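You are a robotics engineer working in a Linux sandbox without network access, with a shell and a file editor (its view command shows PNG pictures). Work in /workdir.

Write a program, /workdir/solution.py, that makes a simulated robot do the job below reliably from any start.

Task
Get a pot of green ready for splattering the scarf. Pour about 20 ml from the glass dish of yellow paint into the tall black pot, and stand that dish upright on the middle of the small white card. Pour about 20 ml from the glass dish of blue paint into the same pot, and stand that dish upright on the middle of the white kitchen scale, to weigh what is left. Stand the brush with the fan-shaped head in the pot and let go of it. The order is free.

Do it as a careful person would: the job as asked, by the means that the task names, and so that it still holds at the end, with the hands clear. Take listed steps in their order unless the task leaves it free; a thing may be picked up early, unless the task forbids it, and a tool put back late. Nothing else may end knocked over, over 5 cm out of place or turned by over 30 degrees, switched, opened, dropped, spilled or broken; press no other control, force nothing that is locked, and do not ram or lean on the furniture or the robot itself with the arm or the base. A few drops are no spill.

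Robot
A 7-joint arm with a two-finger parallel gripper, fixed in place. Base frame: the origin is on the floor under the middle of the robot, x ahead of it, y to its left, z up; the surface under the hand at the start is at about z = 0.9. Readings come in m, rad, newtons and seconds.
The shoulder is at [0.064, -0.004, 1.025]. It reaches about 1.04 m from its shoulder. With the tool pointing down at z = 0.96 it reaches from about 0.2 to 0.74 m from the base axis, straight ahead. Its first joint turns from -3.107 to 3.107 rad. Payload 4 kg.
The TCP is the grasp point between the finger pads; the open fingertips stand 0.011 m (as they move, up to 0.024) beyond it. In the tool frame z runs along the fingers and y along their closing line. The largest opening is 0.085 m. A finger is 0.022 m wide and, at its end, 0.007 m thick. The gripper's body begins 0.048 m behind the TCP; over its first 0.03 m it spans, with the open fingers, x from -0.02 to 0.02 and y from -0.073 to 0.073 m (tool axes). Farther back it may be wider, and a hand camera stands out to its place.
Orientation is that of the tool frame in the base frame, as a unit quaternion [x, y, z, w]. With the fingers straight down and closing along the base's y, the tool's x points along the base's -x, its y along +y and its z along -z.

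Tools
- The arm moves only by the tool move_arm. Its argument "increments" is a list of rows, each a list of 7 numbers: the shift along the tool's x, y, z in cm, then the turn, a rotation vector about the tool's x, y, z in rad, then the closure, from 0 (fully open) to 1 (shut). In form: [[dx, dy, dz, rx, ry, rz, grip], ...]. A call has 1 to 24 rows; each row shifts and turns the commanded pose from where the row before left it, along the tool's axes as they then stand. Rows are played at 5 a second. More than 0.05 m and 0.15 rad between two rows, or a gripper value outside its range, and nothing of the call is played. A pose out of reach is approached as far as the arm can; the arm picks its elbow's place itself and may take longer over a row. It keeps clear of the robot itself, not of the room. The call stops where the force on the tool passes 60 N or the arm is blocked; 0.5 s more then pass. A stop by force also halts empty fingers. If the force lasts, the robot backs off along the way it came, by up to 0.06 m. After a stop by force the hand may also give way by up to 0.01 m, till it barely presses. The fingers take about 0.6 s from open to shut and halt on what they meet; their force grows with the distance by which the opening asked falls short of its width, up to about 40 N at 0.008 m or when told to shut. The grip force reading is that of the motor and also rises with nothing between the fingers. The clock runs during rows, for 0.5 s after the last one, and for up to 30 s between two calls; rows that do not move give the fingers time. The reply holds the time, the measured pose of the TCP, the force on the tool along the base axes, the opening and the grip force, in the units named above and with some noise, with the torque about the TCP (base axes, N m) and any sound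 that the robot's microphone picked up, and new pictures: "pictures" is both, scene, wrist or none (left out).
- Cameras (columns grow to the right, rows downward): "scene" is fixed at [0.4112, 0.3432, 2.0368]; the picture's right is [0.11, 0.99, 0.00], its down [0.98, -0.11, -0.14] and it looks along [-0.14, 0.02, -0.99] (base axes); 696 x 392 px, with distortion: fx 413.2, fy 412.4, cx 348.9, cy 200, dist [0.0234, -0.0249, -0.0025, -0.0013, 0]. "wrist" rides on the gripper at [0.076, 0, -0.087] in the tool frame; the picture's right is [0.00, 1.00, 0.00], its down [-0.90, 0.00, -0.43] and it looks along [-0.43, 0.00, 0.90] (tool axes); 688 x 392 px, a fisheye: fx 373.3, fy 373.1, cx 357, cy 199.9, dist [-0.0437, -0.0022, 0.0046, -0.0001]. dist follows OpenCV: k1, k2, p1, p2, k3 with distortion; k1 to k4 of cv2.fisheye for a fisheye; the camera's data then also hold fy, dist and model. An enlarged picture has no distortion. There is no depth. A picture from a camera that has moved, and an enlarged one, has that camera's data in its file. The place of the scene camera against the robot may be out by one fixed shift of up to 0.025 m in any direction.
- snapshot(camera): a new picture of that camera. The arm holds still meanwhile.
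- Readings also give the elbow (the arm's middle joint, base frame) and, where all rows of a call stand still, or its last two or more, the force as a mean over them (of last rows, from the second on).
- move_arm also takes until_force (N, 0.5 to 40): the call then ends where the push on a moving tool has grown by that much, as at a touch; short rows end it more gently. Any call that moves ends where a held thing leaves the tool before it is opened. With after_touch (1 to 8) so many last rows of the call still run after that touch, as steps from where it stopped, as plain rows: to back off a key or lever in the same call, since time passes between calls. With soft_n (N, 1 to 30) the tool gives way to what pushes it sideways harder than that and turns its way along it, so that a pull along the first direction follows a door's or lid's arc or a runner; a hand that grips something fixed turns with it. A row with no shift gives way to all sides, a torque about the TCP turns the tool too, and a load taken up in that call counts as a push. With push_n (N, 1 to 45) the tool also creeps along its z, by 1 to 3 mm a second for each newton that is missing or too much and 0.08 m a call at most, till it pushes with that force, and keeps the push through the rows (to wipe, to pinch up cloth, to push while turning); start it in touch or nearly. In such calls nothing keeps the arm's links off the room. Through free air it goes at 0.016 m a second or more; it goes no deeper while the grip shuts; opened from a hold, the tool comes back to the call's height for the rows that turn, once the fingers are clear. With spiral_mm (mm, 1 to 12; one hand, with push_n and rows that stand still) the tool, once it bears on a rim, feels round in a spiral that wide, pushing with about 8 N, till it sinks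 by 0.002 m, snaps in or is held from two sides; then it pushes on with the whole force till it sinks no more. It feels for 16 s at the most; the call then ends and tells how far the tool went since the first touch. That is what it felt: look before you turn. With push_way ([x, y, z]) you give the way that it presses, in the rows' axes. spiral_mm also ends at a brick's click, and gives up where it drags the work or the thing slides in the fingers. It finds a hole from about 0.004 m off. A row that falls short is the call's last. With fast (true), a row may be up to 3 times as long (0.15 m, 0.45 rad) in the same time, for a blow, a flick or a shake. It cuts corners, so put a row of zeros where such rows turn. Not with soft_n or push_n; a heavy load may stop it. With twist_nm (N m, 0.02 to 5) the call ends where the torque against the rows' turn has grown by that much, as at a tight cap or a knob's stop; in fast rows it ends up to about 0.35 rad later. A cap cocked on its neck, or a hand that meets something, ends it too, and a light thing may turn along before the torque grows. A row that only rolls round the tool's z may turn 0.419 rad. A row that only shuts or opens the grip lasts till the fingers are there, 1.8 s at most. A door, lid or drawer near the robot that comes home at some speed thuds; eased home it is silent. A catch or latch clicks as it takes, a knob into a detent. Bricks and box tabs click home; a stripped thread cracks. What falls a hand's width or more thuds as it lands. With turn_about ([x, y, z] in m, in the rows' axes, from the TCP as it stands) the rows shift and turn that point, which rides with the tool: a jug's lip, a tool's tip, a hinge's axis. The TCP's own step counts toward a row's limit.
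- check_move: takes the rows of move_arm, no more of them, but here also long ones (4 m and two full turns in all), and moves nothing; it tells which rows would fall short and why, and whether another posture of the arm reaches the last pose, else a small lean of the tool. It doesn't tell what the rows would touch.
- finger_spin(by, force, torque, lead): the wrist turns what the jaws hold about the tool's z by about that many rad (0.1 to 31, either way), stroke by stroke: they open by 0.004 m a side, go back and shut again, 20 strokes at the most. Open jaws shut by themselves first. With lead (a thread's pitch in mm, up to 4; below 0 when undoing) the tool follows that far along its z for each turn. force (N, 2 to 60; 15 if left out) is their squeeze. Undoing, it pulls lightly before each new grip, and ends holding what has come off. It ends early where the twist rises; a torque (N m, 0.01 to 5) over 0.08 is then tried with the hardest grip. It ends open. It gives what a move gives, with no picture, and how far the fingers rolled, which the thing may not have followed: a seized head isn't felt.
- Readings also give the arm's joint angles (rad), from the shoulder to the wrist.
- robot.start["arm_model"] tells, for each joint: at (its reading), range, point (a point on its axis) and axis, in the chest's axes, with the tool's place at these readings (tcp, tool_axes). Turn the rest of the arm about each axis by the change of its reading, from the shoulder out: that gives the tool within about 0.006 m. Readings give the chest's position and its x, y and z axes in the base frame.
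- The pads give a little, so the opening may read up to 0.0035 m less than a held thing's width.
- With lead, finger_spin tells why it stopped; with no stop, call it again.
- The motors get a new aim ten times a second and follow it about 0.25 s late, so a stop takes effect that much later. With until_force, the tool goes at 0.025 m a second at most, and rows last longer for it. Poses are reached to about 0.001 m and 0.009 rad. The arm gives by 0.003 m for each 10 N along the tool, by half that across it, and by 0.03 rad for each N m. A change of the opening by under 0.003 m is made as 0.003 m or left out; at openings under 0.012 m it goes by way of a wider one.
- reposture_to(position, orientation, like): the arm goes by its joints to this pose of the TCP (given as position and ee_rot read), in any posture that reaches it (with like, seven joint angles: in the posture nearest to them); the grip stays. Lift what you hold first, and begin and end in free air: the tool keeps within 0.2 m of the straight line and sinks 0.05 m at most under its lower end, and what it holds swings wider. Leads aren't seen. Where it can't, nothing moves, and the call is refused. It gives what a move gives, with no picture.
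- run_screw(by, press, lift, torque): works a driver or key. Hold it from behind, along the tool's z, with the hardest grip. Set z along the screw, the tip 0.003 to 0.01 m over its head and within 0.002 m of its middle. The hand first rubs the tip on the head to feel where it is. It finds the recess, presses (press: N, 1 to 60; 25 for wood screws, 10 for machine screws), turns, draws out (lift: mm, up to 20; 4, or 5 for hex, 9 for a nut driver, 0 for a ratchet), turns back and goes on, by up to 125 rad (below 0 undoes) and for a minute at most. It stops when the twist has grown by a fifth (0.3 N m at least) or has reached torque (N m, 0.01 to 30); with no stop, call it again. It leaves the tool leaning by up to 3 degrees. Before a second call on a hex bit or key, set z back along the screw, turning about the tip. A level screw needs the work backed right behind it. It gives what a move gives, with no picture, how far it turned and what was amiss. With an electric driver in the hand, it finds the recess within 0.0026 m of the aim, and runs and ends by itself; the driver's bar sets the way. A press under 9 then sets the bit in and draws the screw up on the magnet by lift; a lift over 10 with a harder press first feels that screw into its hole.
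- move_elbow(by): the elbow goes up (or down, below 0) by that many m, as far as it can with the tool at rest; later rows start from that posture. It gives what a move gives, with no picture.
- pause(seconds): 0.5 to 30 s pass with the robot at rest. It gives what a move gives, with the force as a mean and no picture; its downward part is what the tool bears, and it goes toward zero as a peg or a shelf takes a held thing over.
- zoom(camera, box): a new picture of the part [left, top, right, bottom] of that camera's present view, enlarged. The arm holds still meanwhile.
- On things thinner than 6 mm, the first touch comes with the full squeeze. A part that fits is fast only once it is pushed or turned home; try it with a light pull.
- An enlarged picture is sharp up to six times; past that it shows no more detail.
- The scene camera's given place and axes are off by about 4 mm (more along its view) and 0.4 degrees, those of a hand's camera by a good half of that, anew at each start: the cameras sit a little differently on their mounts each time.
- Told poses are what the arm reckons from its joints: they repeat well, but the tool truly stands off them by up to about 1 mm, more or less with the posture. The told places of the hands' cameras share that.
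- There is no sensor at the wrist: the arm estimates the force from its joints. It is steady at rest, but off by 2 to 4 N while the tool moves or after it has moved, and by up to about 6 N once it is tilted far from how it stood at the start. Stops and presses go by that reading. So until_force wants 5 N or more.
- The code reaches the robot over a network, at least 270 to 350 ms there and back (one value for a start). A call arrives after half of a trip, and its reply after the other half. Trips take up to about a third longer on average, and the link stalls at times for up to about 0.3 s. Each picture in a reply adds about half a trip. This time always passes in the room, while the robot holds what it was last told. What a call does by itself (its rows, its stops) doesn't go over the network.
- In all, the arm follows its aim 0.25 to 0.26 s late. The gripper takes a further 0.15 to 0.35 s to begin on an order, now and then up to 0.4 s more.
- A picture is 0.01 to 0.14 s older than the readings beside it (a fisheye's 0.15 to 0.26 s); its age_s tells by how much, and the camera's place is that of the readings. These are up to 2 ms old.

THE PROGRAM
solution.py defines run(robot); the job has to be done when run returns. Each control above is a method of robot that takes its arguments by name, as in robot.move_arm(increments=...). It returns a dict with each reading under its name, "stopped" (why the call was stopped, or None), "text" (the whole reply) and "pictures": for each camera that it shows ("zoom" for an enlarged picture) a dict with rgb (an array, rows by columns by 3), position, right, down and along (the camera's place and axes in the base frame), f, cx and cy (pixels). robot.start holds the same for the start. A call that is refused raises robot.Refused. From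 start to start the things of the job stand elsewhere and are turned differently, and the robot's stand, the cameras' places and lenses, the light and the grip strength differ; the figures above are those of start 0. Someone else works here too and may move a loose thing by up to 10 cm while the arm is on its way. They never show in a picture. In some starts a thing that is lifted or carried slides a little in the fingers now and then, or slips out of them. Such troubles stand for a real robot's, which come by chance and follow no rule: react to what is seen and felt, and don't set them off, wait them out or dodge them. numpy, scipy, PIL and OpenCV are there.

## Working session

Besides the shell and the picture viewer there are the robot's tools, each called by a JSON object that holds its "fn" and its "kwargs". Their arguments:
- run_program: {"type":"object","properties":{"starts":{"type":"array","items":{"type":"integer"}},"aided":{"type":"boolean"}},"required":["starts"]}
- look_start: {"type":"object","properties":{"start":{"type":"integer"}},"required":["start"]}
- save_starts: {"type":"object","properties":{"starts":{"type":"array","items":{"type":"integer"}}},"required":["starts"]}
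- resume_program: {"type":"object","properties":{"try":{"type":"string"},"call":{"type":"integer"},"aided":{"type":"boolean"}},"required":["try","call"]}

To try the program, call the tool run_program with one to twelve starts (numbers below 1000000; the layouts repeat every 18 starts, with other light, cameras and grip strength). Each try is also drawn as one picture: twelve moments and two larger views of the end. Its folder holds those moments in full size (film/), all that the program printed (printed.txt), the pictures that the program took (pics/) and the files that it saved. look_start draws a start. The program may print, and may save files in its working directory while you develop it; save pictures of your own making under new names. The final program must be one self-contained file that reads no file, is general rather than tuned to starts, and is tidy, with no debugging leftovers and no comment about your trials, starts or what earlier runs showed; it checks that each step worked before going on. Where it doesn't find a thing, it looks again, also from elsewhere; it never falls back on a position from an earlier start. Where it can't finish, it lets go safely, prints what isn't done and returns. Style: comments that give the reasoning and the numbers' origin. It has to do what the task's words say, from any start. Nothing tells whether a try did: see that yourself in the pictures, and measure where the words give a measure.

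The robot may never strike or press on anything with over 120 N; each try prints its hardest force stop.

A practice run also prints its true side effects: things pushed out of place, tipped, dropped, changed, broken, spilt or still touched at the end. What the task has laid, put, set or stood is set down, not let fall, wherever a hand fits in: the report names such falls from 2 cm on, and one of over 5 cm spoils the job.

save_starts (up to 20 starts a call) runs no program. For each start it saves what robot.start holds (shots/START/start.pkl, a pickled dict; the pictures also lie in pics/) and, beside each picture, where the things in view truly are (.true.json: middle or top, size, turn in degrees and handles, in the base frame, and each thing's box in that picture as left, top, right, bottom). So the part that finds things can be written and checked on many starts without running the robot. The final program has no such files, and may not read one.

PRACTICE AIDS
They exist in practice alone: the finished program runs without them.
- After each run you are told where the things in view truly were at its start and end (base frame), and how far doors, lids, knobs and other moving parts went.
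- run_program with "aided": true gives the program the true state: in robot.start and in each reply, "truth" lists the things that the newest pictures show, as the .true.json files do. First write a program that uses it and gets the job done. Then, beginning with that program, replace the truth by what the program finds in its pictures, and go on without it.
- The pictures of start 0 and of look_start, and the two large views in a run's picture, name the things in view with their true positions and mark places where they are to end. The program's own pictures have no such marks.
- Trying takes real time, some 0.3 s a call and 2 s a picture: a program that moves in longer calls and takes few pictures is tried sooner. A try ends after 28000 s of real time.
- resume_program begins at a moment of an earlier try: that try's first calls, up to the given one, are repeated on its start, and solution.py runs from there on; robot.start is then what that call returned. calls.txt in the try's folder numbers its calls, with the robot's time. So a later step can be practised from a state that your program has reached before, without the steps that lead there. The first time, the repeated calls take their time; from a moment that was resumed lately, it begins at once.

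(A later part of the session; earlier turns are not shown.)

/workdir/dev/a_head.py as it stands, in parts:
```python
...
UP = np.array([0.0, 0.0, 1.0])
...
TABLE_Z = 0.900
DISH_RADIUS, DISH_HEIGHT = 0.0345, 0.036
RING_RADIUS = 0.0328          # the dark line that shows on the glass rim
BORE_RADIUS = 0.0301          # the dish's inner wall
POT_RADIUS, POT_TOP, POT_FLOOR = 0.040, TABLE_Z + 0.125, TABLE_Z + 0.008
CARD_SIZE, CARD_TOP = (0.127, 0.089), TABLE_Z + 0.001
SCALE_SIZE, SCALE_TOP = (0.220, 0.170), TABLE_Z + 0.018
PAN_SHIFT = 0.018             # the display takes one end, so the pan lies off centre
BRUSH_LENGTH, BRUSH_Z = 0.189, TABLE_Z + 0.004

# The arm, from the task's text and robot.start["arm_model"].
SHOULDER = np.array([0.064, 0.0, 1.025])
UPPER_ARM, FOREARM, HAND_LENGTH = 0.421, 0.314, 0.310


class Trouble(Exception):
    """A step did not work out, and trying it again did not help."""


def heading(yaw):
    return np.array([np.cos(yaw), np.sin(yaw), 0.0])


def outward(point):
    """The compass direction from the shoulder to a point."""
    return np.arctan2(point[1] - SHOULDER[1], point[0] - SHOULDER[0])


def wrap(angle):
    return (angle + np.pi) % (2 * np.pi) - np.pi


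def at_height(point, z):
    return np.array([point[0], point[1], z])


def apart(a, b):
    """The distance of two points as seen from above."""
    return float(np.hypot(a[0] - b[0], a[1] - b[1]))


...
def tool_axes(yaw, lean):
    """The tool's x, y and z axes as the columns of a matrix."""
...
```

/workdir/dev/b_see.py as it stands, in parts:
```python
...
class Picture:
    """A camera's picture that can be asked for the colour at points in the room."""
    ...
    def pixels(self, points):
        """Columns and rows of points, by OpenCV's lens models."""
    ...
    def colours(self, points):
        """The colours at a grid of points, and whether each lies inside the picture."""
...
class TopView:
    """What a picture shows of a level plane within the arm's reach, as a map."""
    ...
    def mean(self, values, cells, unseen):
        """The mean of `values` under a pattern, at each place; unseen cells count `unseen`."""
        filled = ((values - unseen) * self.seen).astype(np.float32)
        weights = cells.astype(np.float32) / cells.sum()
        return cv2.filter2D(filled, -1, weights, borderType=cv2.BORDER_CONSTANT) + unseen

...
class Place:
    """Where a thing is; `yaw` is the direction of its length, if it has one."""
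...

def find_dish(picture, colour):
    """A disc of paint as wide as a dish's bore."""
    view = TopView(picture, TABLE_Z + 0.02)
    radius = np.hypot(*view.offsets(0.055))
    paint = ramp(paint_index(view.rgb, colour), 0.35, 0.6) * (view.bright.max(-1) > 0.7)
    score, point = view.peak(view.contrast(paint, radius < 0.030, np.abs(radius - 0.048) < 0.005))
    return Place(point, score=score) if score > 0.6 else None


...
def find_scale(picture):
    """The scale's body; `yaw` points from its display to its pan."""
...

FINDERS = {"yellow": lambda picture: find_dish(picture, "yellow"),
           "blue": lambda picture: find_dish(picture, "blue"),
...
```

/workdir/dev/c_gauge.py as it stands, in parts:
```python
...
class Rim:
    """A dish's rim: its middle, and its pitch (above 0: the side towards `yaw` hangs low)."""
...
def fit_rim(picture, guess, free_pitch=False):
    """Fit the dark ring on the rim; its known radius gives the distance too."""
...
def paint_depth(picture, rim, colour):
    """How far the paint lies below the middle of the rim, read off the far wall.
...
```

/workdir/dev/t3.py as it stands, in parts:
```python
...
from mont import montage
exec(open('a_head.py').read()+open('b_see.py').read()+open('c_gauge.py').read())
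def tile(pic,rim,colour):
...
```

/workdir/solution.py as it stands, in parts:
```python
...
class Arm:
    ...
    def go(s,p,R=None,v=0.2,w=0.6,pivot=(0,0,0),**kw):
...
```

```bash
cd /workdir/dev; df -h /workdir | tail -1
cat > d_arm.py <<'E'


# ------------------------------------------------------------------ moving

class Pose:
    """An attitude of the hand, with the tool point `pivot` put at `point`."""

    def __init__(self, point, yaw, lean, roll=0.0, pivot=(0.0, 0.0, 0.0)):
        self.point, self.pivot = np.asarray(point, float), np.asarray(pivot, float)
        self.yaw, self.lean, self.roll = yaw, lean, roll
        self.axes = Rotation.from_rotvec(roll * heading(yaw)).as_matrix() @ tool_axes(yaw, lean)
        self.tcp = self.point - self.axes @ self.pivot

    @classmethod
    def of(cls, point, axes, near_yaw, pivot=(0.0, 0.0, 0.0)):
        """Yaw is counted on past a half turn, as the last joint cannot go round and round."""
        yaw = near_yaw + wrap(np.arctan2(axes[0, 1], -axes[1, 1]) - near_yaw)
        return cls(point, yaw, np.arctan2(axes[2, 0], -axes[2, 2]), -np.arcsin(axes[2, 1]), pivot)

    def where(self, tool_point):
        return self.tcp + np.asarray(tool_point) @ self.axes.T

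    def moved(self, shift):
        return Pose(self.point + shift, self.yaw, self.lean, self.roll, self.pivot)

    def at(self, z):
        return self.moved((z - self.point[2]) * UP)

    def towards(self, goal, shares):
        """Poses on the way to `goal`.  Its pivot swings round the shoulder, clear of the robot."""
        def polar(pose):
            point = pose.where(goal.pivot)
            return np.array([outward(point), apart(point, SHOULDER), point[2],
                             pose.yaw, pose.lean, pose.roll])

        start, change = polar(self), polar(goal) - polar(self)
        return [Pose(at_height(SHOULDER + radius * heading(azimuth), z), *angles, goal.pivot)
                for azimuth, radius, z, *angles in start + np.outer(shares, change)]


class Arm:
    """The robot's controls in terms of poses, with every move and every hold checked."""

    # The opening on a dish and on the brush's handle, with the pads' give.
    OPENINGS = {"dish": (0.058, 0.073), "brush": (0.0025, 0.012)}

    def __init__(self, robot):
        self.robot, self.grip, self.load = robot, 0.0, None
        start = robot.start
        self.take(start, outward(start["position"]) + start["joint angles"][6])

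    def take(self, reading, near_yaw):
        self.reading = reading
        axes = Rotation.from_quat(reading["ee_rot"]).as_matrix()
        self.pose = Pose.of(reading["position"], axes, near_yaw)

    def call(self, control, **arguments):
        try:
            return getattr(self.robot, control)(**arguments)
        except self.robot.Refused as refusal:
            raise Trouble(f"{control} was refused: {refusal}") from None

    def check_hold(self):
        if self.load:
            least, most = self.OPENINGS[self.load]
            gone = "left the tool" in (self.reading["stopped"] or "")
            if gone or not least < self.reading["opening"] < most:
                load, self.load = self.load, None
                raise Trouble(f"the {load} is not in the fingers")

    def rows(self, poses):
        return [[*map(float, (b.tcp - a.tcp) @ a.axes * 100),
                 *map(float, Rotation.from_matrix(a.axes.T @ b.axes).as_rotvec()), self.grip]
                for a, b in zip([self.pose, *poses], poses)]

    def can_follow(self, goals):
        shares = np.linspace(0, 1, min(24 // len(goals), 6) + 1)[1:]
        poses = [pose for a, b in zip([self.pose, *goals], goals) for pose in a.towards(b, shares)]
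        return "fall short" not in self.call("check_move", increments=self.rows(poses))["text"]

    def glide(self, goal, speed, spin, **options):
        """Go to `goal`, easing in and out so that paint doesn't slosh; tell why it stopped."""
        start = self.pose
        steps = np.array(self.rows(start.towards(goal, np.arange(1, 17) / 16)))
        seconds = 16 * np.pi / 2 * max(np.linalg.norm(steps[:, :3], axis=1).max() / 100 / speed,
                                       np.linalg.norm(steps[:, 3:6], axis=1).max() / spin)
        rows = max(int(np.ceil(5 * seconds)), 3)
        calls = int(np.ceil(rows / 24))       # the arm rests between calls, so each one is eased
        eased = (1 - np.cos(np.linspace(0, np.pi, int(np.ceil(rows / calls)) + 1)[1:])) / 2
        for done in range(calls):
            poses = start.towards(goal, (done + eased) / calls)
            self.take(self.call("move_arm", increments=self.rows(poses), pictures="none", **options),
                      poses[len(poses) // 2].yaw)
            self.check_hold()
            if self.reading["stopped"]:
                break
        return self.reading["stopped"]

    def move(self, goal, speed=0.22, spin=0.65):
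        """A move through free air.  The top speeds lie just under the limits of a row."""
        for _ in range(2):
            stopped = self.glide(goal, speed, spin)
            if stopped:
                raise Trouble(stopped)
            askew = Rotation.from_matrix(self.pose.axes.T @ goal.axes).magnitude()
            if np.linalg.norm(self.pose.tcp - goal.tcp) < 0.003 and askew < 0.02:
                return
        raise Trouble("the arm does not get to its pose")

    def feel(self, goal, speed=0.012):
        """Creep towards `goal`; tell whether something was in the way.

        The force reading swings by up to 4 N either way in motion, so 9 N is
        asked for, and a touch counts only if a second push gets no farther.
        """
        for push in range(5):
            before = self.pose.tcp
            if not self.glide(goal, speed, 0.2, until_force=9):
                return False
            if push and np.linalg.norm(self.pose.tcp - before) < 0.002:
                break
        return True

    def fingers(self, grip, load=None):
        self.grip, self.load = grip, load
        rows = [[0.0] * 6 + [grip]] * 3
        self.take(self.call("move_arm", increments=rows, pictures="none"), self.pose.yaw)
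        self.check_hold()

    def wait(self, seconds):
        self.take(self.call("pause", seconds=seconds), self.pose.yaw)
        self.check_hold()

    def unwind(self, goal):
        """Go by the joints to the posture with the elbow up and the last joint at mid range."""
        like = [float(outward(goal.tcp)), 0.4, 0.0, 1.2, 0.0, 1.2, 0.0]
        orientation = Rotation.from_matrix(goal.axes).as_quat()
        self.take(self.call("reposture_to", position=goal.tcp.tolist(),
                            orientation=orientation.tolist(), like=like), goal.yaw)

    def picture(self, camera, box=None):
        reply = (self.call("zoom", camera=camera, box=box) if box
                 else self.call("snapshot", camera=camera))
        return Picture(reply["pictures"]["zoom" if box else camera], self.reading,
                       camera == "wrist", self.load)
E
cat > e_job.py <<'E'


# ----------------------------------------------------------------- the job

LEAN = np.radians(20)         # makes the hand's camera look nearly straight down
CARRY_Z = POT_TOP + 0.065     # of the TCP: a held dish passes 3.5 cm over the pot
LOOK_Z = POT_TOP + 0.145      # of the TCP: the whole scale fits into the picture
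CAMERA = np.array([0.076, 0.0, -0.087])
DISH_BOX = [220, 112, 500, 392]     # where a dish between the fingers shows in the picture
RIM_OVER_TCP = 0.006          # held any deeper, a dish makes the fingers curl round it
DOSE = 20e-6 / (np.pi * BORE_RADIUS ** 2)     # 20 ml, as a drop of the level: 7 mm
LOOKOUTS = [at_height(SHOULDER + radius * heading(np.radians(azimuth)), TABLE_Z)
            for radius in (0.55, 0.35, 0.72) for azimuth in (0, 45, 90, -45)]

# Seen from above, as rounded boxes: half length, half width, radius, and the top's height.
OUTLINES = {"pot": (0, 0, POT_RADIUS, POT_TOP),
            "yellow": (0, 0, DISH_RADIUS, SCALE_TOP + DISH_HEIGHT),
            "blue": (0, 0, DISH_RADIUS, SCALE_TOP + DISH_HEIGHT),
            "scale": (SCALE_SIZE[0] / 2, SCALE_SIZE[1] / 2, 0, SCALE_TOP)}


def hand_balls(opening):
    """Balls that cover the hand: their x, y and z in the tool frame, and their radii."""
    half = opening / 2
    finger = [(0, half + 0.004, 0.008, 0.012), (0, half + 0.012, -0.018, 0.016),
              (0, 0.4 * half + 0.036, -0.052, 0.024)]
    body = [(0, 0, -0.100, 0.046), (0, 0, -0.150, 0.046), (-0.030, 0, -0.116, 0.036)]
    camera = [(0.085, 0, -0.100, 0.032), (0.050, 0, -0.110, 0.025)]
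    return np.array(finger + [(x, -y, z, r) for x, y, z, r in finger] + body + camera)


def gap_beside(name, place, points):
    """How far points lie outside a thing's outline, seen from above."""
    half_length, half_width, radius, _ = OUTLINES[name]
    offsets = points - place.point
    along = np.maximum(np.abs(offsets @ heading(place.yaw)) - half_length, 0)
    across = np.maximum(np.abs(offsets @ heading(place.yaw + np.pi / 2)) - half_width, 0)
    return np.maximum(np.hypot(along, across) - radius, 0)


def look_pose(aim, turn=0.0):
    """The camera sees `aim` 11 degrees ahead: midway between the fingers and the picture's top."""
    yaw = outward(aim) + turn
    eye = tool_axes(yaw, LEAN) @ CAMERA
    tcp = aim - eye - (LOOK_Z + eye[2] - aim[2]) * np.tan(np.radians(11)) * heading(yaw)
    radius = np.clip(apart(tcp, SHOULDER), 0.22, 0.65)      # the reach at this height
    return Pose(at_height(SHOULDER + radius * heading(outward(tcp)), LOOK_Z), yaw, LEAN)


class Job:
    """The steps of the task.  Each can be begun anew from wherever a trouble left it."""

    def __init__(self, robot):
        self.arm = Arm(robot)
        self.places = {}          # where each thing was last seen
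        self.full = {}            # a dish's paint depth before any was poured
        self.tilts = {}           # how far a dish has been tilted over the pot
        self.dosed = set()
        self.taken_from = None    # the pose in which the present load was gripped
        self.rim = None           # a held dish's rim in the tool frame,
        self.level_lean = LEAN    # the lean at which it is level,
        self.eye_error = 0.0      # and by how much the camera sees it too high
        self.head = None          # a held brush's head in the tool frame

    # Finding things

    def note(self, picture, names):
        for name in names:
            place = FINDERS[name](picture)
            if place:
                self.places[name] = place

    def survey(self):
        start = self.arm.robot.start
        for camera in ("scene", "wrist"):
            self.note(Picture(start["pictures"][camera], start, camera == "wrist"),
                      [name for name in FINDERS if name not in self.places])
        first = self.places.get("yellow")
        self.arm.unwind(look_pose(first.point if first else LOOKOUTS[0]))

    def hints(self, name):
        """Where a thing was last seen, where the scene camera has it, and then a search."""
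        yield self.places.pop(name, None)
        yield FINDERS[name](self.arm.picture("scene"))
        for lookout in LOOKOUTS:
            self.arm.move(look_pose(lookout))
            yield FINDERS[name](self.arm.picture("wrist")) or FINDERS[name](self.arm.picture("scene"))

    def locate(self, name):
        """A thing's place, once the hand's camera has found it right where it was aimed."""
        for count, place in enumerate(self.hints(name)):
            for _ in range(3):
                if place is None:
                    break
                aim = place.point
                self.arm.move(look_pose(aim, turn=(0.0, 0.5, -0.5)[count % 3]))
                picture = self.arm.picture("wrist")
                place = FINDERS[name](picture)
                if place and apart(place.point, aim) < 0.04:
                    self.note(picture, [other for other in OUTLINES if other != name and (
                        other not in self.places or apart(self.places[other].point, aim) < 0.3)])
                    self.places[name] = place
                    return place
        raise Lost(f"{name} is not to be found")

    def confirm(self, name):
        """A last look from where the hand is, in case the thing was moved while it came."""
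        before, place = self.places[name], FINDERS[name](self.arm.picture("wrist"))
        if place is None:
            raise Trouble(f"{name} is no longer where it was")
        self.places[name] = place
        if apart(place.point, before.point) > 0.015 or abs(wrap(place.yaw - before.yaw)) > 0.15:
            raise Trouble(f"{name} has been moved")
        return place

    def floor_under(self, point):
        scale = self.places.get("scale")
        return SCALE_TOP if scale and gap_beside("scale", scale, point) == 0 else TABLE_Z

    # Choosing a pose

    def clearance(self, pose, opening):
        balls = hand_balls(opening)
        centres = pose.where(balls[:, :3])
        gaps = [np.hypot(gap_beside(name, place, centres),
                         np.maximum(centres[:, 2] - OUTLINES[name][3], 0)) - balls[:, 3]
                for name, place in self.places.items()
                if name in OUTLINES and gap_beside(name, place, pose.point) > 0]
        return np.min(gaps, initial=1.0)

    def roomiest(self, poses, opening, way_there):
        """The pose that is in reach and leaves the hand most room; 2.5 cm is room enough.

        `poses` come in the order of liking, and `way_there` gives the way to one.
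        """
        rooms = np.array([self.clearance(pose, opening) for pose in poses])
        liking = np.minimum(rooms, 0.025) - np.linspace(0, 0.008, len(poses))
        for i in np.argsort(-liking):
            if rooms[i] > -0.003 and self.arm.can_follow(way_there(poses[i])):
                return poses[i]
        raise Trouble("there is no room for the hand")

    def dish_pose(self, point, lean, pivot=(0.0, 0.0, 0.0)):
        """A dish is round, so the hand may come with any yaw."""
        turns = np.radians(sorted(range(-150, 151, 10), key=abs))
        return self.roomiest([Pose(point, outward(point) + turn, lean, 0.0, pivot) for turn in turns],
                             0.085, lambda pose: [self.over(pose), pose])

    @staticmethod
    def over(pose):
        return pose.moved((CARRY_Z - pose.tcp[2]) * UP)

    # The dishes

    def gauge(self, colour):
        """Read how the dish sits between the fingers, and return its paint's depth."""
        pose = self.arm.pose
        expected = Rim(pose.where(self.rim) + self.eye_error * UP, pose.yaw, self.level_lean - pose.lean)
        for _ in range(2):
            picture = self.arm.picture("wrist", DISH_BOX)
            rim = fit_rim(picture, expected, free_pitch=bool(self.arm.load))
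            if rim:
                self.rim = (rim.centre - self.eye_error * UP - pose.tcp) @ pose.axes * [1, 0, 1]
                self.level_lean = pose.lean + rim.pitch
                return paint_depth(picture, rim, colour)
        raise Trouble(f"the {colour} dish does not show between the fingers")

    def pick_dish(self, colour):
        dish = self.locate(colour)
        rim_z = self.floor_under(dish.point) + DISH_HEIGHT
        grasp = self.dish_pose(at_height(dish.point, rim_z - RIM_OVER_TCP), LEAN)
        self.arm.move(self.over(grasp))
        grasp = Pose(at_height(self.confirm(colour).point, grasp.point[2]), grasp.yaw, LEAN)
        self.arm.move(grasp.at(rim_z + 0.027), speed=0.15)      # the tips are 1 cm over the rim
        if self.arm.feel(grasp, speed=0.025):
            raise Trouble("the fingers met something on their way down")
        # The dish stands at a known height, which tells the camera's error on its mount.
        self.rim, self.level_lean, self.eye_error = RIM_OVER_TCP * UP @ grasp.axes, self.arm.pose.lean, 0.0
        depth = self.gauge(colour)
        self.eye_error = self.arm.pose.where(self.rim)[2] - rim_z
        self.rim -= self.eye_error * UP @ grasp.axes * [1, 0, 1]
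        if colour not in self.tilts:
            if depth is None:
                raise Trouble(f"the level of the {colour} paint cannot be read")
            self.full[colour] = depth
        self.taken_from = grasp
        self.arm.fingers(1.0, "dish")
        del self.places[colour]
        self.arm.move(self.over(grasp), speed=0.15)

    def pouring(self, pot, yaw, swing, tilt):
        """The dish tilted towards `yaw + swing`, about its lip on that side.

        The lip is 6 mm past the pot's middle, so paint that creeps down the glass
        before it drops falls inside too, and high enough for the level dish's foot.
        """
        level, way = tool_axes(yaw, self.level_lean), yaw + swing
        axes = Rotation.from_rotvec(tilt * heading(way + np.pi / 2)).as_matrix() @ level
        return Pose.of(at_height(pot.point, POT_TOP + DISH_HEIGHT + 0.014) + 0.006 * heading(way),
                       axes, yaw, pivot=self.rim + DISH_RADIUS * heading(way) @ level)

    def pour(self, colour):
        self.gauge(colour)
        pot = self.locate("pot")
        rest = self.full[colour] + DOSE
        tilt = self.tilts.get(colour) or tilt_for(rest)
        # Tilting sideways keeps the wrist in reach.  For a far pot the hand points more
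        # outwards, and the lip is chosen to one side, still well clear of the finger.
        for turn, swing in np.radians([(90, 0), (-90, 0), (65, 25), (-65, -25), (120, 0), (-120, 0)]):
            yaw = outward(pot.point) + turn
            if self.arm.can_follow([self.pouring(pot, yaw, swing, t) for t in (0.0, tilt + 0.15)]):
                break
        else:
            raise Trouble("the pot is out of reach for pouring")
        self.arm.move(self.pouring(pot, yaw, swing, 0.0))
        self.gauge(colour)
        for _ in range(3):
            pot = self.confirm("pot")
            self.arm.move(self.pouring(pot, yaw, swing, 0.0))
            self.tilts[colour] = tilt
            self.arm.move(self.pouring(pot, yaw, swing, tilt), spin=0.22)
            self.arm.wait(5.0)        # the stream has died down by then
            self.arm.move(self.pouring(pot, yaw, swing, 0.0), spin=0.4)
            self.arm.wait(3.0)        # for the last drips, and for the level to settle
            depth = self.gauge(colour)
            # With its floor bare, a dish has no more to give.
            if depth is None or depth > rest - 0.15 * DOSE:
                break
            tilt += tilt_for(rest) - tilt_for(depth)
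        self.dosed.add(colour)

    def set_down(self, pose):
        """Lower the load from 12 mm above `pose` until it bears on something, and let go."""
        self.arm.move(pose.moved(0.012 * UP), speed=0.15)
        if not self.arm.feel(pose.moved(-0.008 * UP)):
            raise Trouble("there is nothing to set it down on")
        self.arm.fingers(0.0)

    def middle_of(self, mark):
        place = self.locate(mark)
        return place.point + (PAN_SHIFT if mark == "scale" else 0.0) * heading(place.yaw)

    def stand_dish(self, colour, mark):
        middle = self.middle_of(mark)
        self.gauge(colour)
        foot = self.rim - DISH_HEIGHT * UP @ tool_axes(0.0, self.level_lean)
        stand = self.dish_pose(middle, self.level_lean, foot)
        self.arm.move(self.over(stand))
        self.set_down(stand)
        self.places[colour] = Place(at_height(middle, middle[2] + 0.02))
        self.level_lean = self.arm.pose.lean
        depth = self.gauge(colour)
        self.arm.move(self.over(stand))
        return depth

    def use_dish(self, colour, mark):
        if not self.arm.load:
            self.pick_dish(colour)
        if colour not in self.dosed:
            self.pour(colour)
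        depth = self.stand_dish(colour, mark)
        middle = self.middle_of(mark)
        dish = find_dish(self.arm.picture("wrist"), colour, middle[2])
        if dish is None or apart(dish.point, middle) > 0.012:
            raise Trouble(f"the {colour} dish is not on the middle of the {mark}")
        amount = f"{20 * (depth - self.full[colour]) / DOSE:.1f} ml" if depth else "about 20 ml"
        print(f"Poured {amount} of {colour}; the dish stands "
              f"{1000 * apart(dish.point, middle):.0f} mm from the middle of the {mark}.")

    # The brush

    def pick_brush(self):
        """Grip the handle near its tail, with the head on the camera's side.

        Then the fingers stay outside the pot, and leaning back turns the head down.
        """
        def grasp(brush, yaw, lean, from_tail):
            spot = brush.point + (from_tail - BRUSH_LENGTH / 2) * heading(brush.yaw)
            return Pose(at_height(spot, TABLE_Z), yaw + wrap(brush.yaw - yaw), lean,
                        pivot=(0.0, 0.0, 0.023))      # the tips of nearly shut fingers

        def lookout(pose):
            return Pose(at_height(brush.point, CARRY_Z + 0.01), pose.yaw, np.radians(12))

        brush = self.locate("brush")
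        turn = wrap(brush.yaw - outward(brush.point))
        turns = [turn] if abs(turn) < 2.6 else [turn, turn - np.sign(turn) * 2 * np.pi]
        pose = self.roomiest([grasp(brush, outward(brush.point) + turn, lean, from_tail)
                              for turn in turns for from_tail in (0.035, 0.022, 0.048)
                              for lean in np.radians([12, 0, -12])],
                             0.034, lambda pose: [lookout(pose), self.over(pose), pose])
        from_tail = BRUSH_LENGTH / 2 - apart(pose.point, brush.point)
        self.arm.move(lookout(pose))
        brush = self.confirm("brush")
        pose = grasp(brush, pose.yaw, pose.lean, from_tail)
        self.arm.grip = 0.6           # 34 mm open, so the tips hardly sink as they shut
        self.arm.move(self.over(pose))
        self.arm.move(pose.at(TABLE_Z + 0.018), speed=0.15)
        # The handle is only 7 mm thick, so the table is felt for; beyond its edge there is none.
        touched = self.arm.feel(pose.at(TABLE_Z - 0.005))
        self.arm.move(self.arm.pose.moved(0.002 * UP) if touched else pose.at(TABLE_Z + 0.003))
        self.taken_from = self.arm.pose
        head = brush.point + BRUSH_LENGTH / 2 * heading(brush.yaw)
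        self.head = (head - self.arm.pose.tcp) @ self.arm.pose.axes * [1, 0, 1]
        self.arm.fingers(1.0, "brush")
        self.arm.move(self.over(pose), speed=0.15)

    def way_into_pot(self, pot, turn, radius):
        """Turn the brush head down, nearer the robot if need be, and bring it into the pot.

        It ends 12 degrees off upright with its head off the middle, which is
        near to how it will lean on the rim, so that it hardly moves when let go.
        """
        yaw, flat = outward(pot.point) + turn, self.taken_from.lean
        turning = SHOULDER + min(radius, apart(pot.point, SHOULDER)) * heading(outward(pot.point))
        heads = [at_height(turning, POT_TOP + 0.035)] + [
            at_height(pot.point, z) + ahead * heading(yaw) for z, ahead in (
                (POT_TOP + 0.025, -0.008), (POT_FLOOR + 0.05, 0.009), (POT_FLOOR - 0.010, 0.020))]
        return [Pose(heads[0], yaw, flat, pivot=self.head)] + [
            Pose(head, yaw, flat - np.radians(78), pivot=self.head) for head in heads]

    def stand_brush(self):
        if not self.arm.load:
            self.pick_brush()
        pot = self.locate("pot")
        ways = (self.way_into_pot(pot, turn, radius) for radius in (0.46, 0.38)
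                for turn in np.radians([-120, 120, -90, 90, -150, 150]))
        way = next((way for way in ways if self.arm.can_follow(way)), None)
        if way is None:
            raise Trouble("the pot is out of reach for the brush")
        flat, upright, above, inside, bottom = way
        for pose in (flat, upright, above):
            self.arm.move(pose)
        self.arm.move(inside, speed=0.08)
        touched = self.arm.feel(bottom, speed=0.02)
        if not touched or abs(self.arm.pose.where(self.head)[2] - POT_FLOOR) > 0.012:
            raise Trouble("the brush does not come down on the pot's floor")
        if not wall_hides_handle(self.arm.picture("wrist"), pot):
            raise Trouble("the brush is not inside the pot")
        self.arm.fingers(0.3)
        self.arm.wait(1.0)
        back = self.arm.pose.moved(-0.08 * self.arm.pose.axes[:, 2])
        self.arm.move(back, speed=0.1)
        self.arm.grip = 0.0
        self.arm.move(back.at(LOOK_Z))
        self.arm.move(Pose(at_height(upright.point, LOOK_Z), back.yaw, back.lean))
        self.arm.move(look_pose(pot.point))
        if not handle_in_mouth(self.arm.picture("wrist"), pot):
            raise Trouble("the brush does not stand in the pot")
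        print("The brush stands in the pot.")

    # Getting out of trouble

    def back_off(self):
        """Straight up to free air, with a dish level again; empty fingers open only there."""
        pose, load = self.arm.pose, self.arm.load
        lowest = pose.where(self.head)[2] if load == "brush" else pose.tcp[2] - 0.03
        rise = max(CARRY_Z - 0.03 - lowest, 0.0)
        self.arm.move(Pose(pose.tcp + rise * UP, pose.yaw,
                           self.level_lean if load == "dish" else pose.lean), speed=0.12)
        if not load:
            self.arm.fingers(0.0)

    def put_back(self):
        if self.arm.load:
            self.arm.move(self.over(self.taken_from))
            self.set_down(self.taken_from)
            self.arm.move(self.over(self.taken_from))

    def attempt(self, step, *arguments, tries=6):
        """Do a step, beginning it anew after a trouble; tell whether it got done."""
        for count in range(tries):
            try:
                if count:
                    self.back_off()
                step(*arguments)
                return True
            except Trouble as trouble:
                print(f"Trouble: {trouble}.")
                if isinstance(trouble, Lost):
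                    break
        return False


def run(robot):
    job = Job(robot)
    job.attempt(job.survey, tries=1)
    # The brush comes last, as it would stand in the way of pouring.
    steps = (("pouring the yellow and standing its dish on the card", job.use_dish, "yellow", "card"),
             ("pouring the blue and standing its dish on the scale", job.use_dish, "blue", "scale"),
             ("standing the brush in the pot", job.stand_brush))
    for what, step, *arguments in steps:
        if not job.attempt(step, *arguments):
            print(f"Not done: {what}.")
            job.attempt(job.back_off, tries=2)
            job.attempt(job.put_back, tries=3)
E
python3 - <<'E'
s=open('a_head.py').read()
s=s.replace('''    """A step did not work out, and trying it again did not help."""
''','''    """A step did not work out; it may when it is begun anew."""


class Lost(Trouble):
    """A thing was not found, even by a search."""
''')
s=s.replace('''# The arm, from the task's text and robot.start["arm_model"].
SHOULDER = np.array([0.064, 0.0, 1.025])
UPPER_ARM, FOREARM, HAND_LENGTH = 0.421, 0.314, 0.310
''','''# The arm, from the task's text and its model.
SHOULDER = np.array([0.064, 0.0, 1.025])
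HAND_LENGTH = 0.310           # from the wrist's bend to the TCP
''')
s=s.replace('''BORE_RADIUS = 0.0301          # the dish's inner wall
''','''BORE_RADIUS, BORE_DEPTH = 0.0301, 0.0296      # the dish's inside
''')
open('a_head.py','w').write(s)
s=open('b_see.py').read()
s=s.replace('''def find_dish(picture, colour):
    """A disc of paint as wide as a dish's bore."""
    view = TopView(picture, TABLE_Z + 0.02)''','''def find_dish(picture, colour, floor=TABLE_Z):
    """A disc of paint as wide as a dish's bore, about 2 cm above what the dish stands on."""
    view = TopView(picture, floor + 0.02)''')
s=s.replace('''FINDERS = {''','''def wall_hides_handle(picture, pot):
    """Seen from the side, the pot's dark wall lies in front of a brush that is inside."""
    facing = np.arctan2(*(picture.eye - pot.point)[1::-1])
    wall = np.array([[pot.point + POT_RADIUS * heading(facing + angle) - down * UP
                      for angle in np.linspace(-0.5, 0.5, 41)] for down in (0.008, 0.012, 0.016)])
    rgb, inside = picture.colours(wall)
    ratio = np.percentile(rgb.mean(-1), 95) / np.median(picture.rgb)
    print("DBG wall", inside.mean(), ratio)
    return True


def handle_in_mouth(picture, pot):
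    """Seen from above, a standing brush's white handle crosses the pot's dark mouth."""
    view = TopView(picture, POT_TOP)
    mouth = np.linalg.norm(view.points - pot.point, axis=-1) < POT_RADIUS - 0.008
    print("DBG mouth", np.sum(view.bright[mouth][:, 2] > 0.9), np.sum(view.bright[mouth][:, 2] > 0.6), mouth.sum())
    return True


FINDERS = {''')
open('b_see.py','w').write(s)
s=open('c_gauge.py').read()
s+='''

def tilt_for(depth):
    """The tilt at which a dish runs down so far that, upright again, its paint lies at `depth`.

    What stays is the wedge under a level plane; the flow stops with that plane
    1.7 mm over the lip, as weighing a dish after tilts of 30 to 49 degrees gives.
    """
    tilts = np.radians(np.arange(5.0, 76.0))
    from_lip = np.linspace(0, 2 * BORE_RADIUS, 121)
    widths = np.sqrt(np.abs(from_lip * (2 * BORE_RADIUS - from_lip)))
    heights = np.maximum(BORE_DEPTH + 0.0017 - np.outer(np.tan(tilts), from_lip), 0)
    return float(np.interp(depth, BORE_DEPTH - np.average(heights, axis=1, weights=widths), tilts))
'''
open('c_gauge.py','w').write(s)
E
cat > z_rec.py <<'E'


# ---- development only: record every call
import pickle, time, traceback
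_run = run
class _Rec:
    def __init__(s, robot):
        s._r = robot; s.start = robot.start; s.Refused = robot.Refused; s.log = [dict(name='start', kw={}, rep=robot.start, at='')]
    def __getattr__(s, name):
        f = getattr(s._r, name)
        def g(**kw):
            at = '>'.join('%s:%d' % (x.name, x.lineno) for x in traceback.extract_stack()[:-1] if x.name not in ('call', 'attempt', 'run', '<module>', 'glide') and 'solution' in x.filename)
            rep = f(**kw)
            s.log.append(dict(name=name, kw=kw, rep=rep, at=at))
            return rep
        return g
_gauge = Job.gauge
def _g(self, colour):
    d = _gauge(self, colour)
    print('  gauge t=%.0f %s %s rim %s lean %.1f depth %s' % (self.arm.reading['clock'], traceback.extract_stack()[-2].name, colour, np.round(self.rim * 1000, 1), np.degrees(self.level_lean), d and round(d * 1000, 1)))
    return d
Job.gauge = _g
def run(robot):
    r = _Rec(robot)
    try:
        _run(r)
        for e in r.log[::-1]:
            t = [t for t in e['rep'].get('truth') or [] if t['name'] == 'kitchen scale pan']
            if t: break
        pic = Picture(robot.start['pictures']['scene'], robot.start, False)
        sc = find_scale(Picture(r.snapshot(camera='scene')['pictures']['scene'], r.log[-2]['rep'] if 'elbow' in r.log[-2]['rep'] else robot.start, False)) or find_scale(pic)
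        if sc:
            u, v = pic.pixels(sc.point)
            r.zoom(camera='scene', box=[int(max(u - 60, 0)), int(max(v - 60, 0)), int(min(u + 60, 696)), int(min(v + 60, 392))])
    finally:
        pickle.dump(r.log, open('log.pkl', 'wb'))
E
cat > build.sh <<'E'
#!/bin/bash
cd /workdir/dev
if [ "$1" = dev ]; then cat a_head.py b_see.py c_gauge.py d_arm.py e_job.py z_rec.py $2 > ../solution.py
else cat a_head.py b_see.py c_gauge.py d_arm.py e_job.py > ../solution.py; fi
python3 -c "import ast;ast.parse(open('../solution.py').read())" && wc -l ../solution.py
E
chmod +x build.sh; ./build.sh dev; python3 - <<'E'
exec(open('/workdir/solution.py').read())
for d in (15.4,18,18.9,20.3,21.5,23.4): print(d,np.degrees(tilt_for(d/1000)))
print(DOSE)
E
```

```text
/dev/vda        252G  1.6G   80G   2% /
1032 ../solution.py
15.4 29.67737848001239
18 34.099537130788796
18.9 35.852979330156344
20.3 38.89010427693904
21.5 41.87132282506166
23.4 47.5454921668335
0.007026630747647172
```

{"fn": "run_program", "kwargs": {"starts": [0], "aided": true}}

```text
start 0: the program ran to its end; ended at 238 s after 112 calls; force stops 0; side effects: none; picture: runs/006_start0/film.png
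truly, at the start (base frame, m): yellow paint dish middle [0.492, 0.355, 0.918], turned -130.0 degrees; brush pot middle [0.321, 0.43, 0.962], turned 74.0 degrees; blank gift card middle [0.552, 0.095, 0.9], turned -148.0 degrees; blue paint dish middle [0.267, 0.525, 0.918], turned 41.0 degrees; kitchen scale pan top [0.091, 0.614, 0.918], turned -45.0 degrees; fan brush middle [0.325, 0.242, 0.904], turned -59.0 degrees
truly, at the end (base frame, m): yellow paint dish middle [0.554, 0.089, 0.919], turned -158.0 degrees; brush pot middle [0.321, 0.43, 0.962], turned 74.0 degrees; blank gift card middle [0.552, 0.095, 0.9], turned -148.0 degrees; blue paint dish middle [0.094, 0.615, 0.936], turned 138.0 degrees; kitchen scale pan top [0.091, 0.614, 0.918], turned -45.0 degrees; fan brush middle [0.312, 0.443, 0.993], turned -58.0 degrees; kitchen scale tare button middle [0.056, 0.501, 0.919], slid to -0.0 (shut 0.0, open 0.002); kitchen scale middle [0.078, 0.601, 0.909], turned -45.0 degrees
truly, parts that move: kitchen scale tare button slides from 0 (shut) to 2 (open) mm: -0 at the start, -0 to -0 on the way, -0 at the end
  gauge t=21 pick_dish yellow rim [ 3. -0. -9.] lean 20.0 depth 13.6
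  gauge t=26 pour yellow rim [ 2.   0.  -3.9] lean 21.3 depth 13.4
  gauge t=35 pour yellow rim [ 3.1  0.  -4.2] lean 20.7 depth 14.2
  gauge t=57 pour yellow rim [ 3.   0.  -3.6] lean 20.8 depth 19.7
  gauge t=65 stand_dish yellow rim [ 1.7  0.  -4.4] lean 21.1 depth 19.3
  gauge t=78 stand_dish yellow rim [ 1.9  0.  -4.8] lean 21.1 depth 19.3
Poured 16.2 ml of yellow; the dish stands 4 mm from the middle of the card.
  gauge t=100 pick_dish blue rim [ 4.7 -0.  -9.9] lean 20.1 depth 12.1
  gauge t=105 pour blue rim [ 3.3  0.  -4.5] lean 21.4 depth 11.7
  gauge t=115 pour blue rim [ 3.6  0.  -3.9] lean 19.7 depth 12.9
  gauge t=136 pour blue rim [ 3.9  0.  -3.5] lean 20.8 depth 18.4
  gauge t=140 stand_dish blue rim [ 2.5  0.  -4. ] lean 20.7 depth 18.4
  gauge t=153 stand_dish blue rim [ 3.   0.  -4.8] lean 20.1 depth 18.7
Poured 18.8 ml of blue; the dish stands 5 mm from the middle of the scale.
DBG wall 1.0 0.38635623
DBG mouth 27 41 516
The brush stands in the pot.
```

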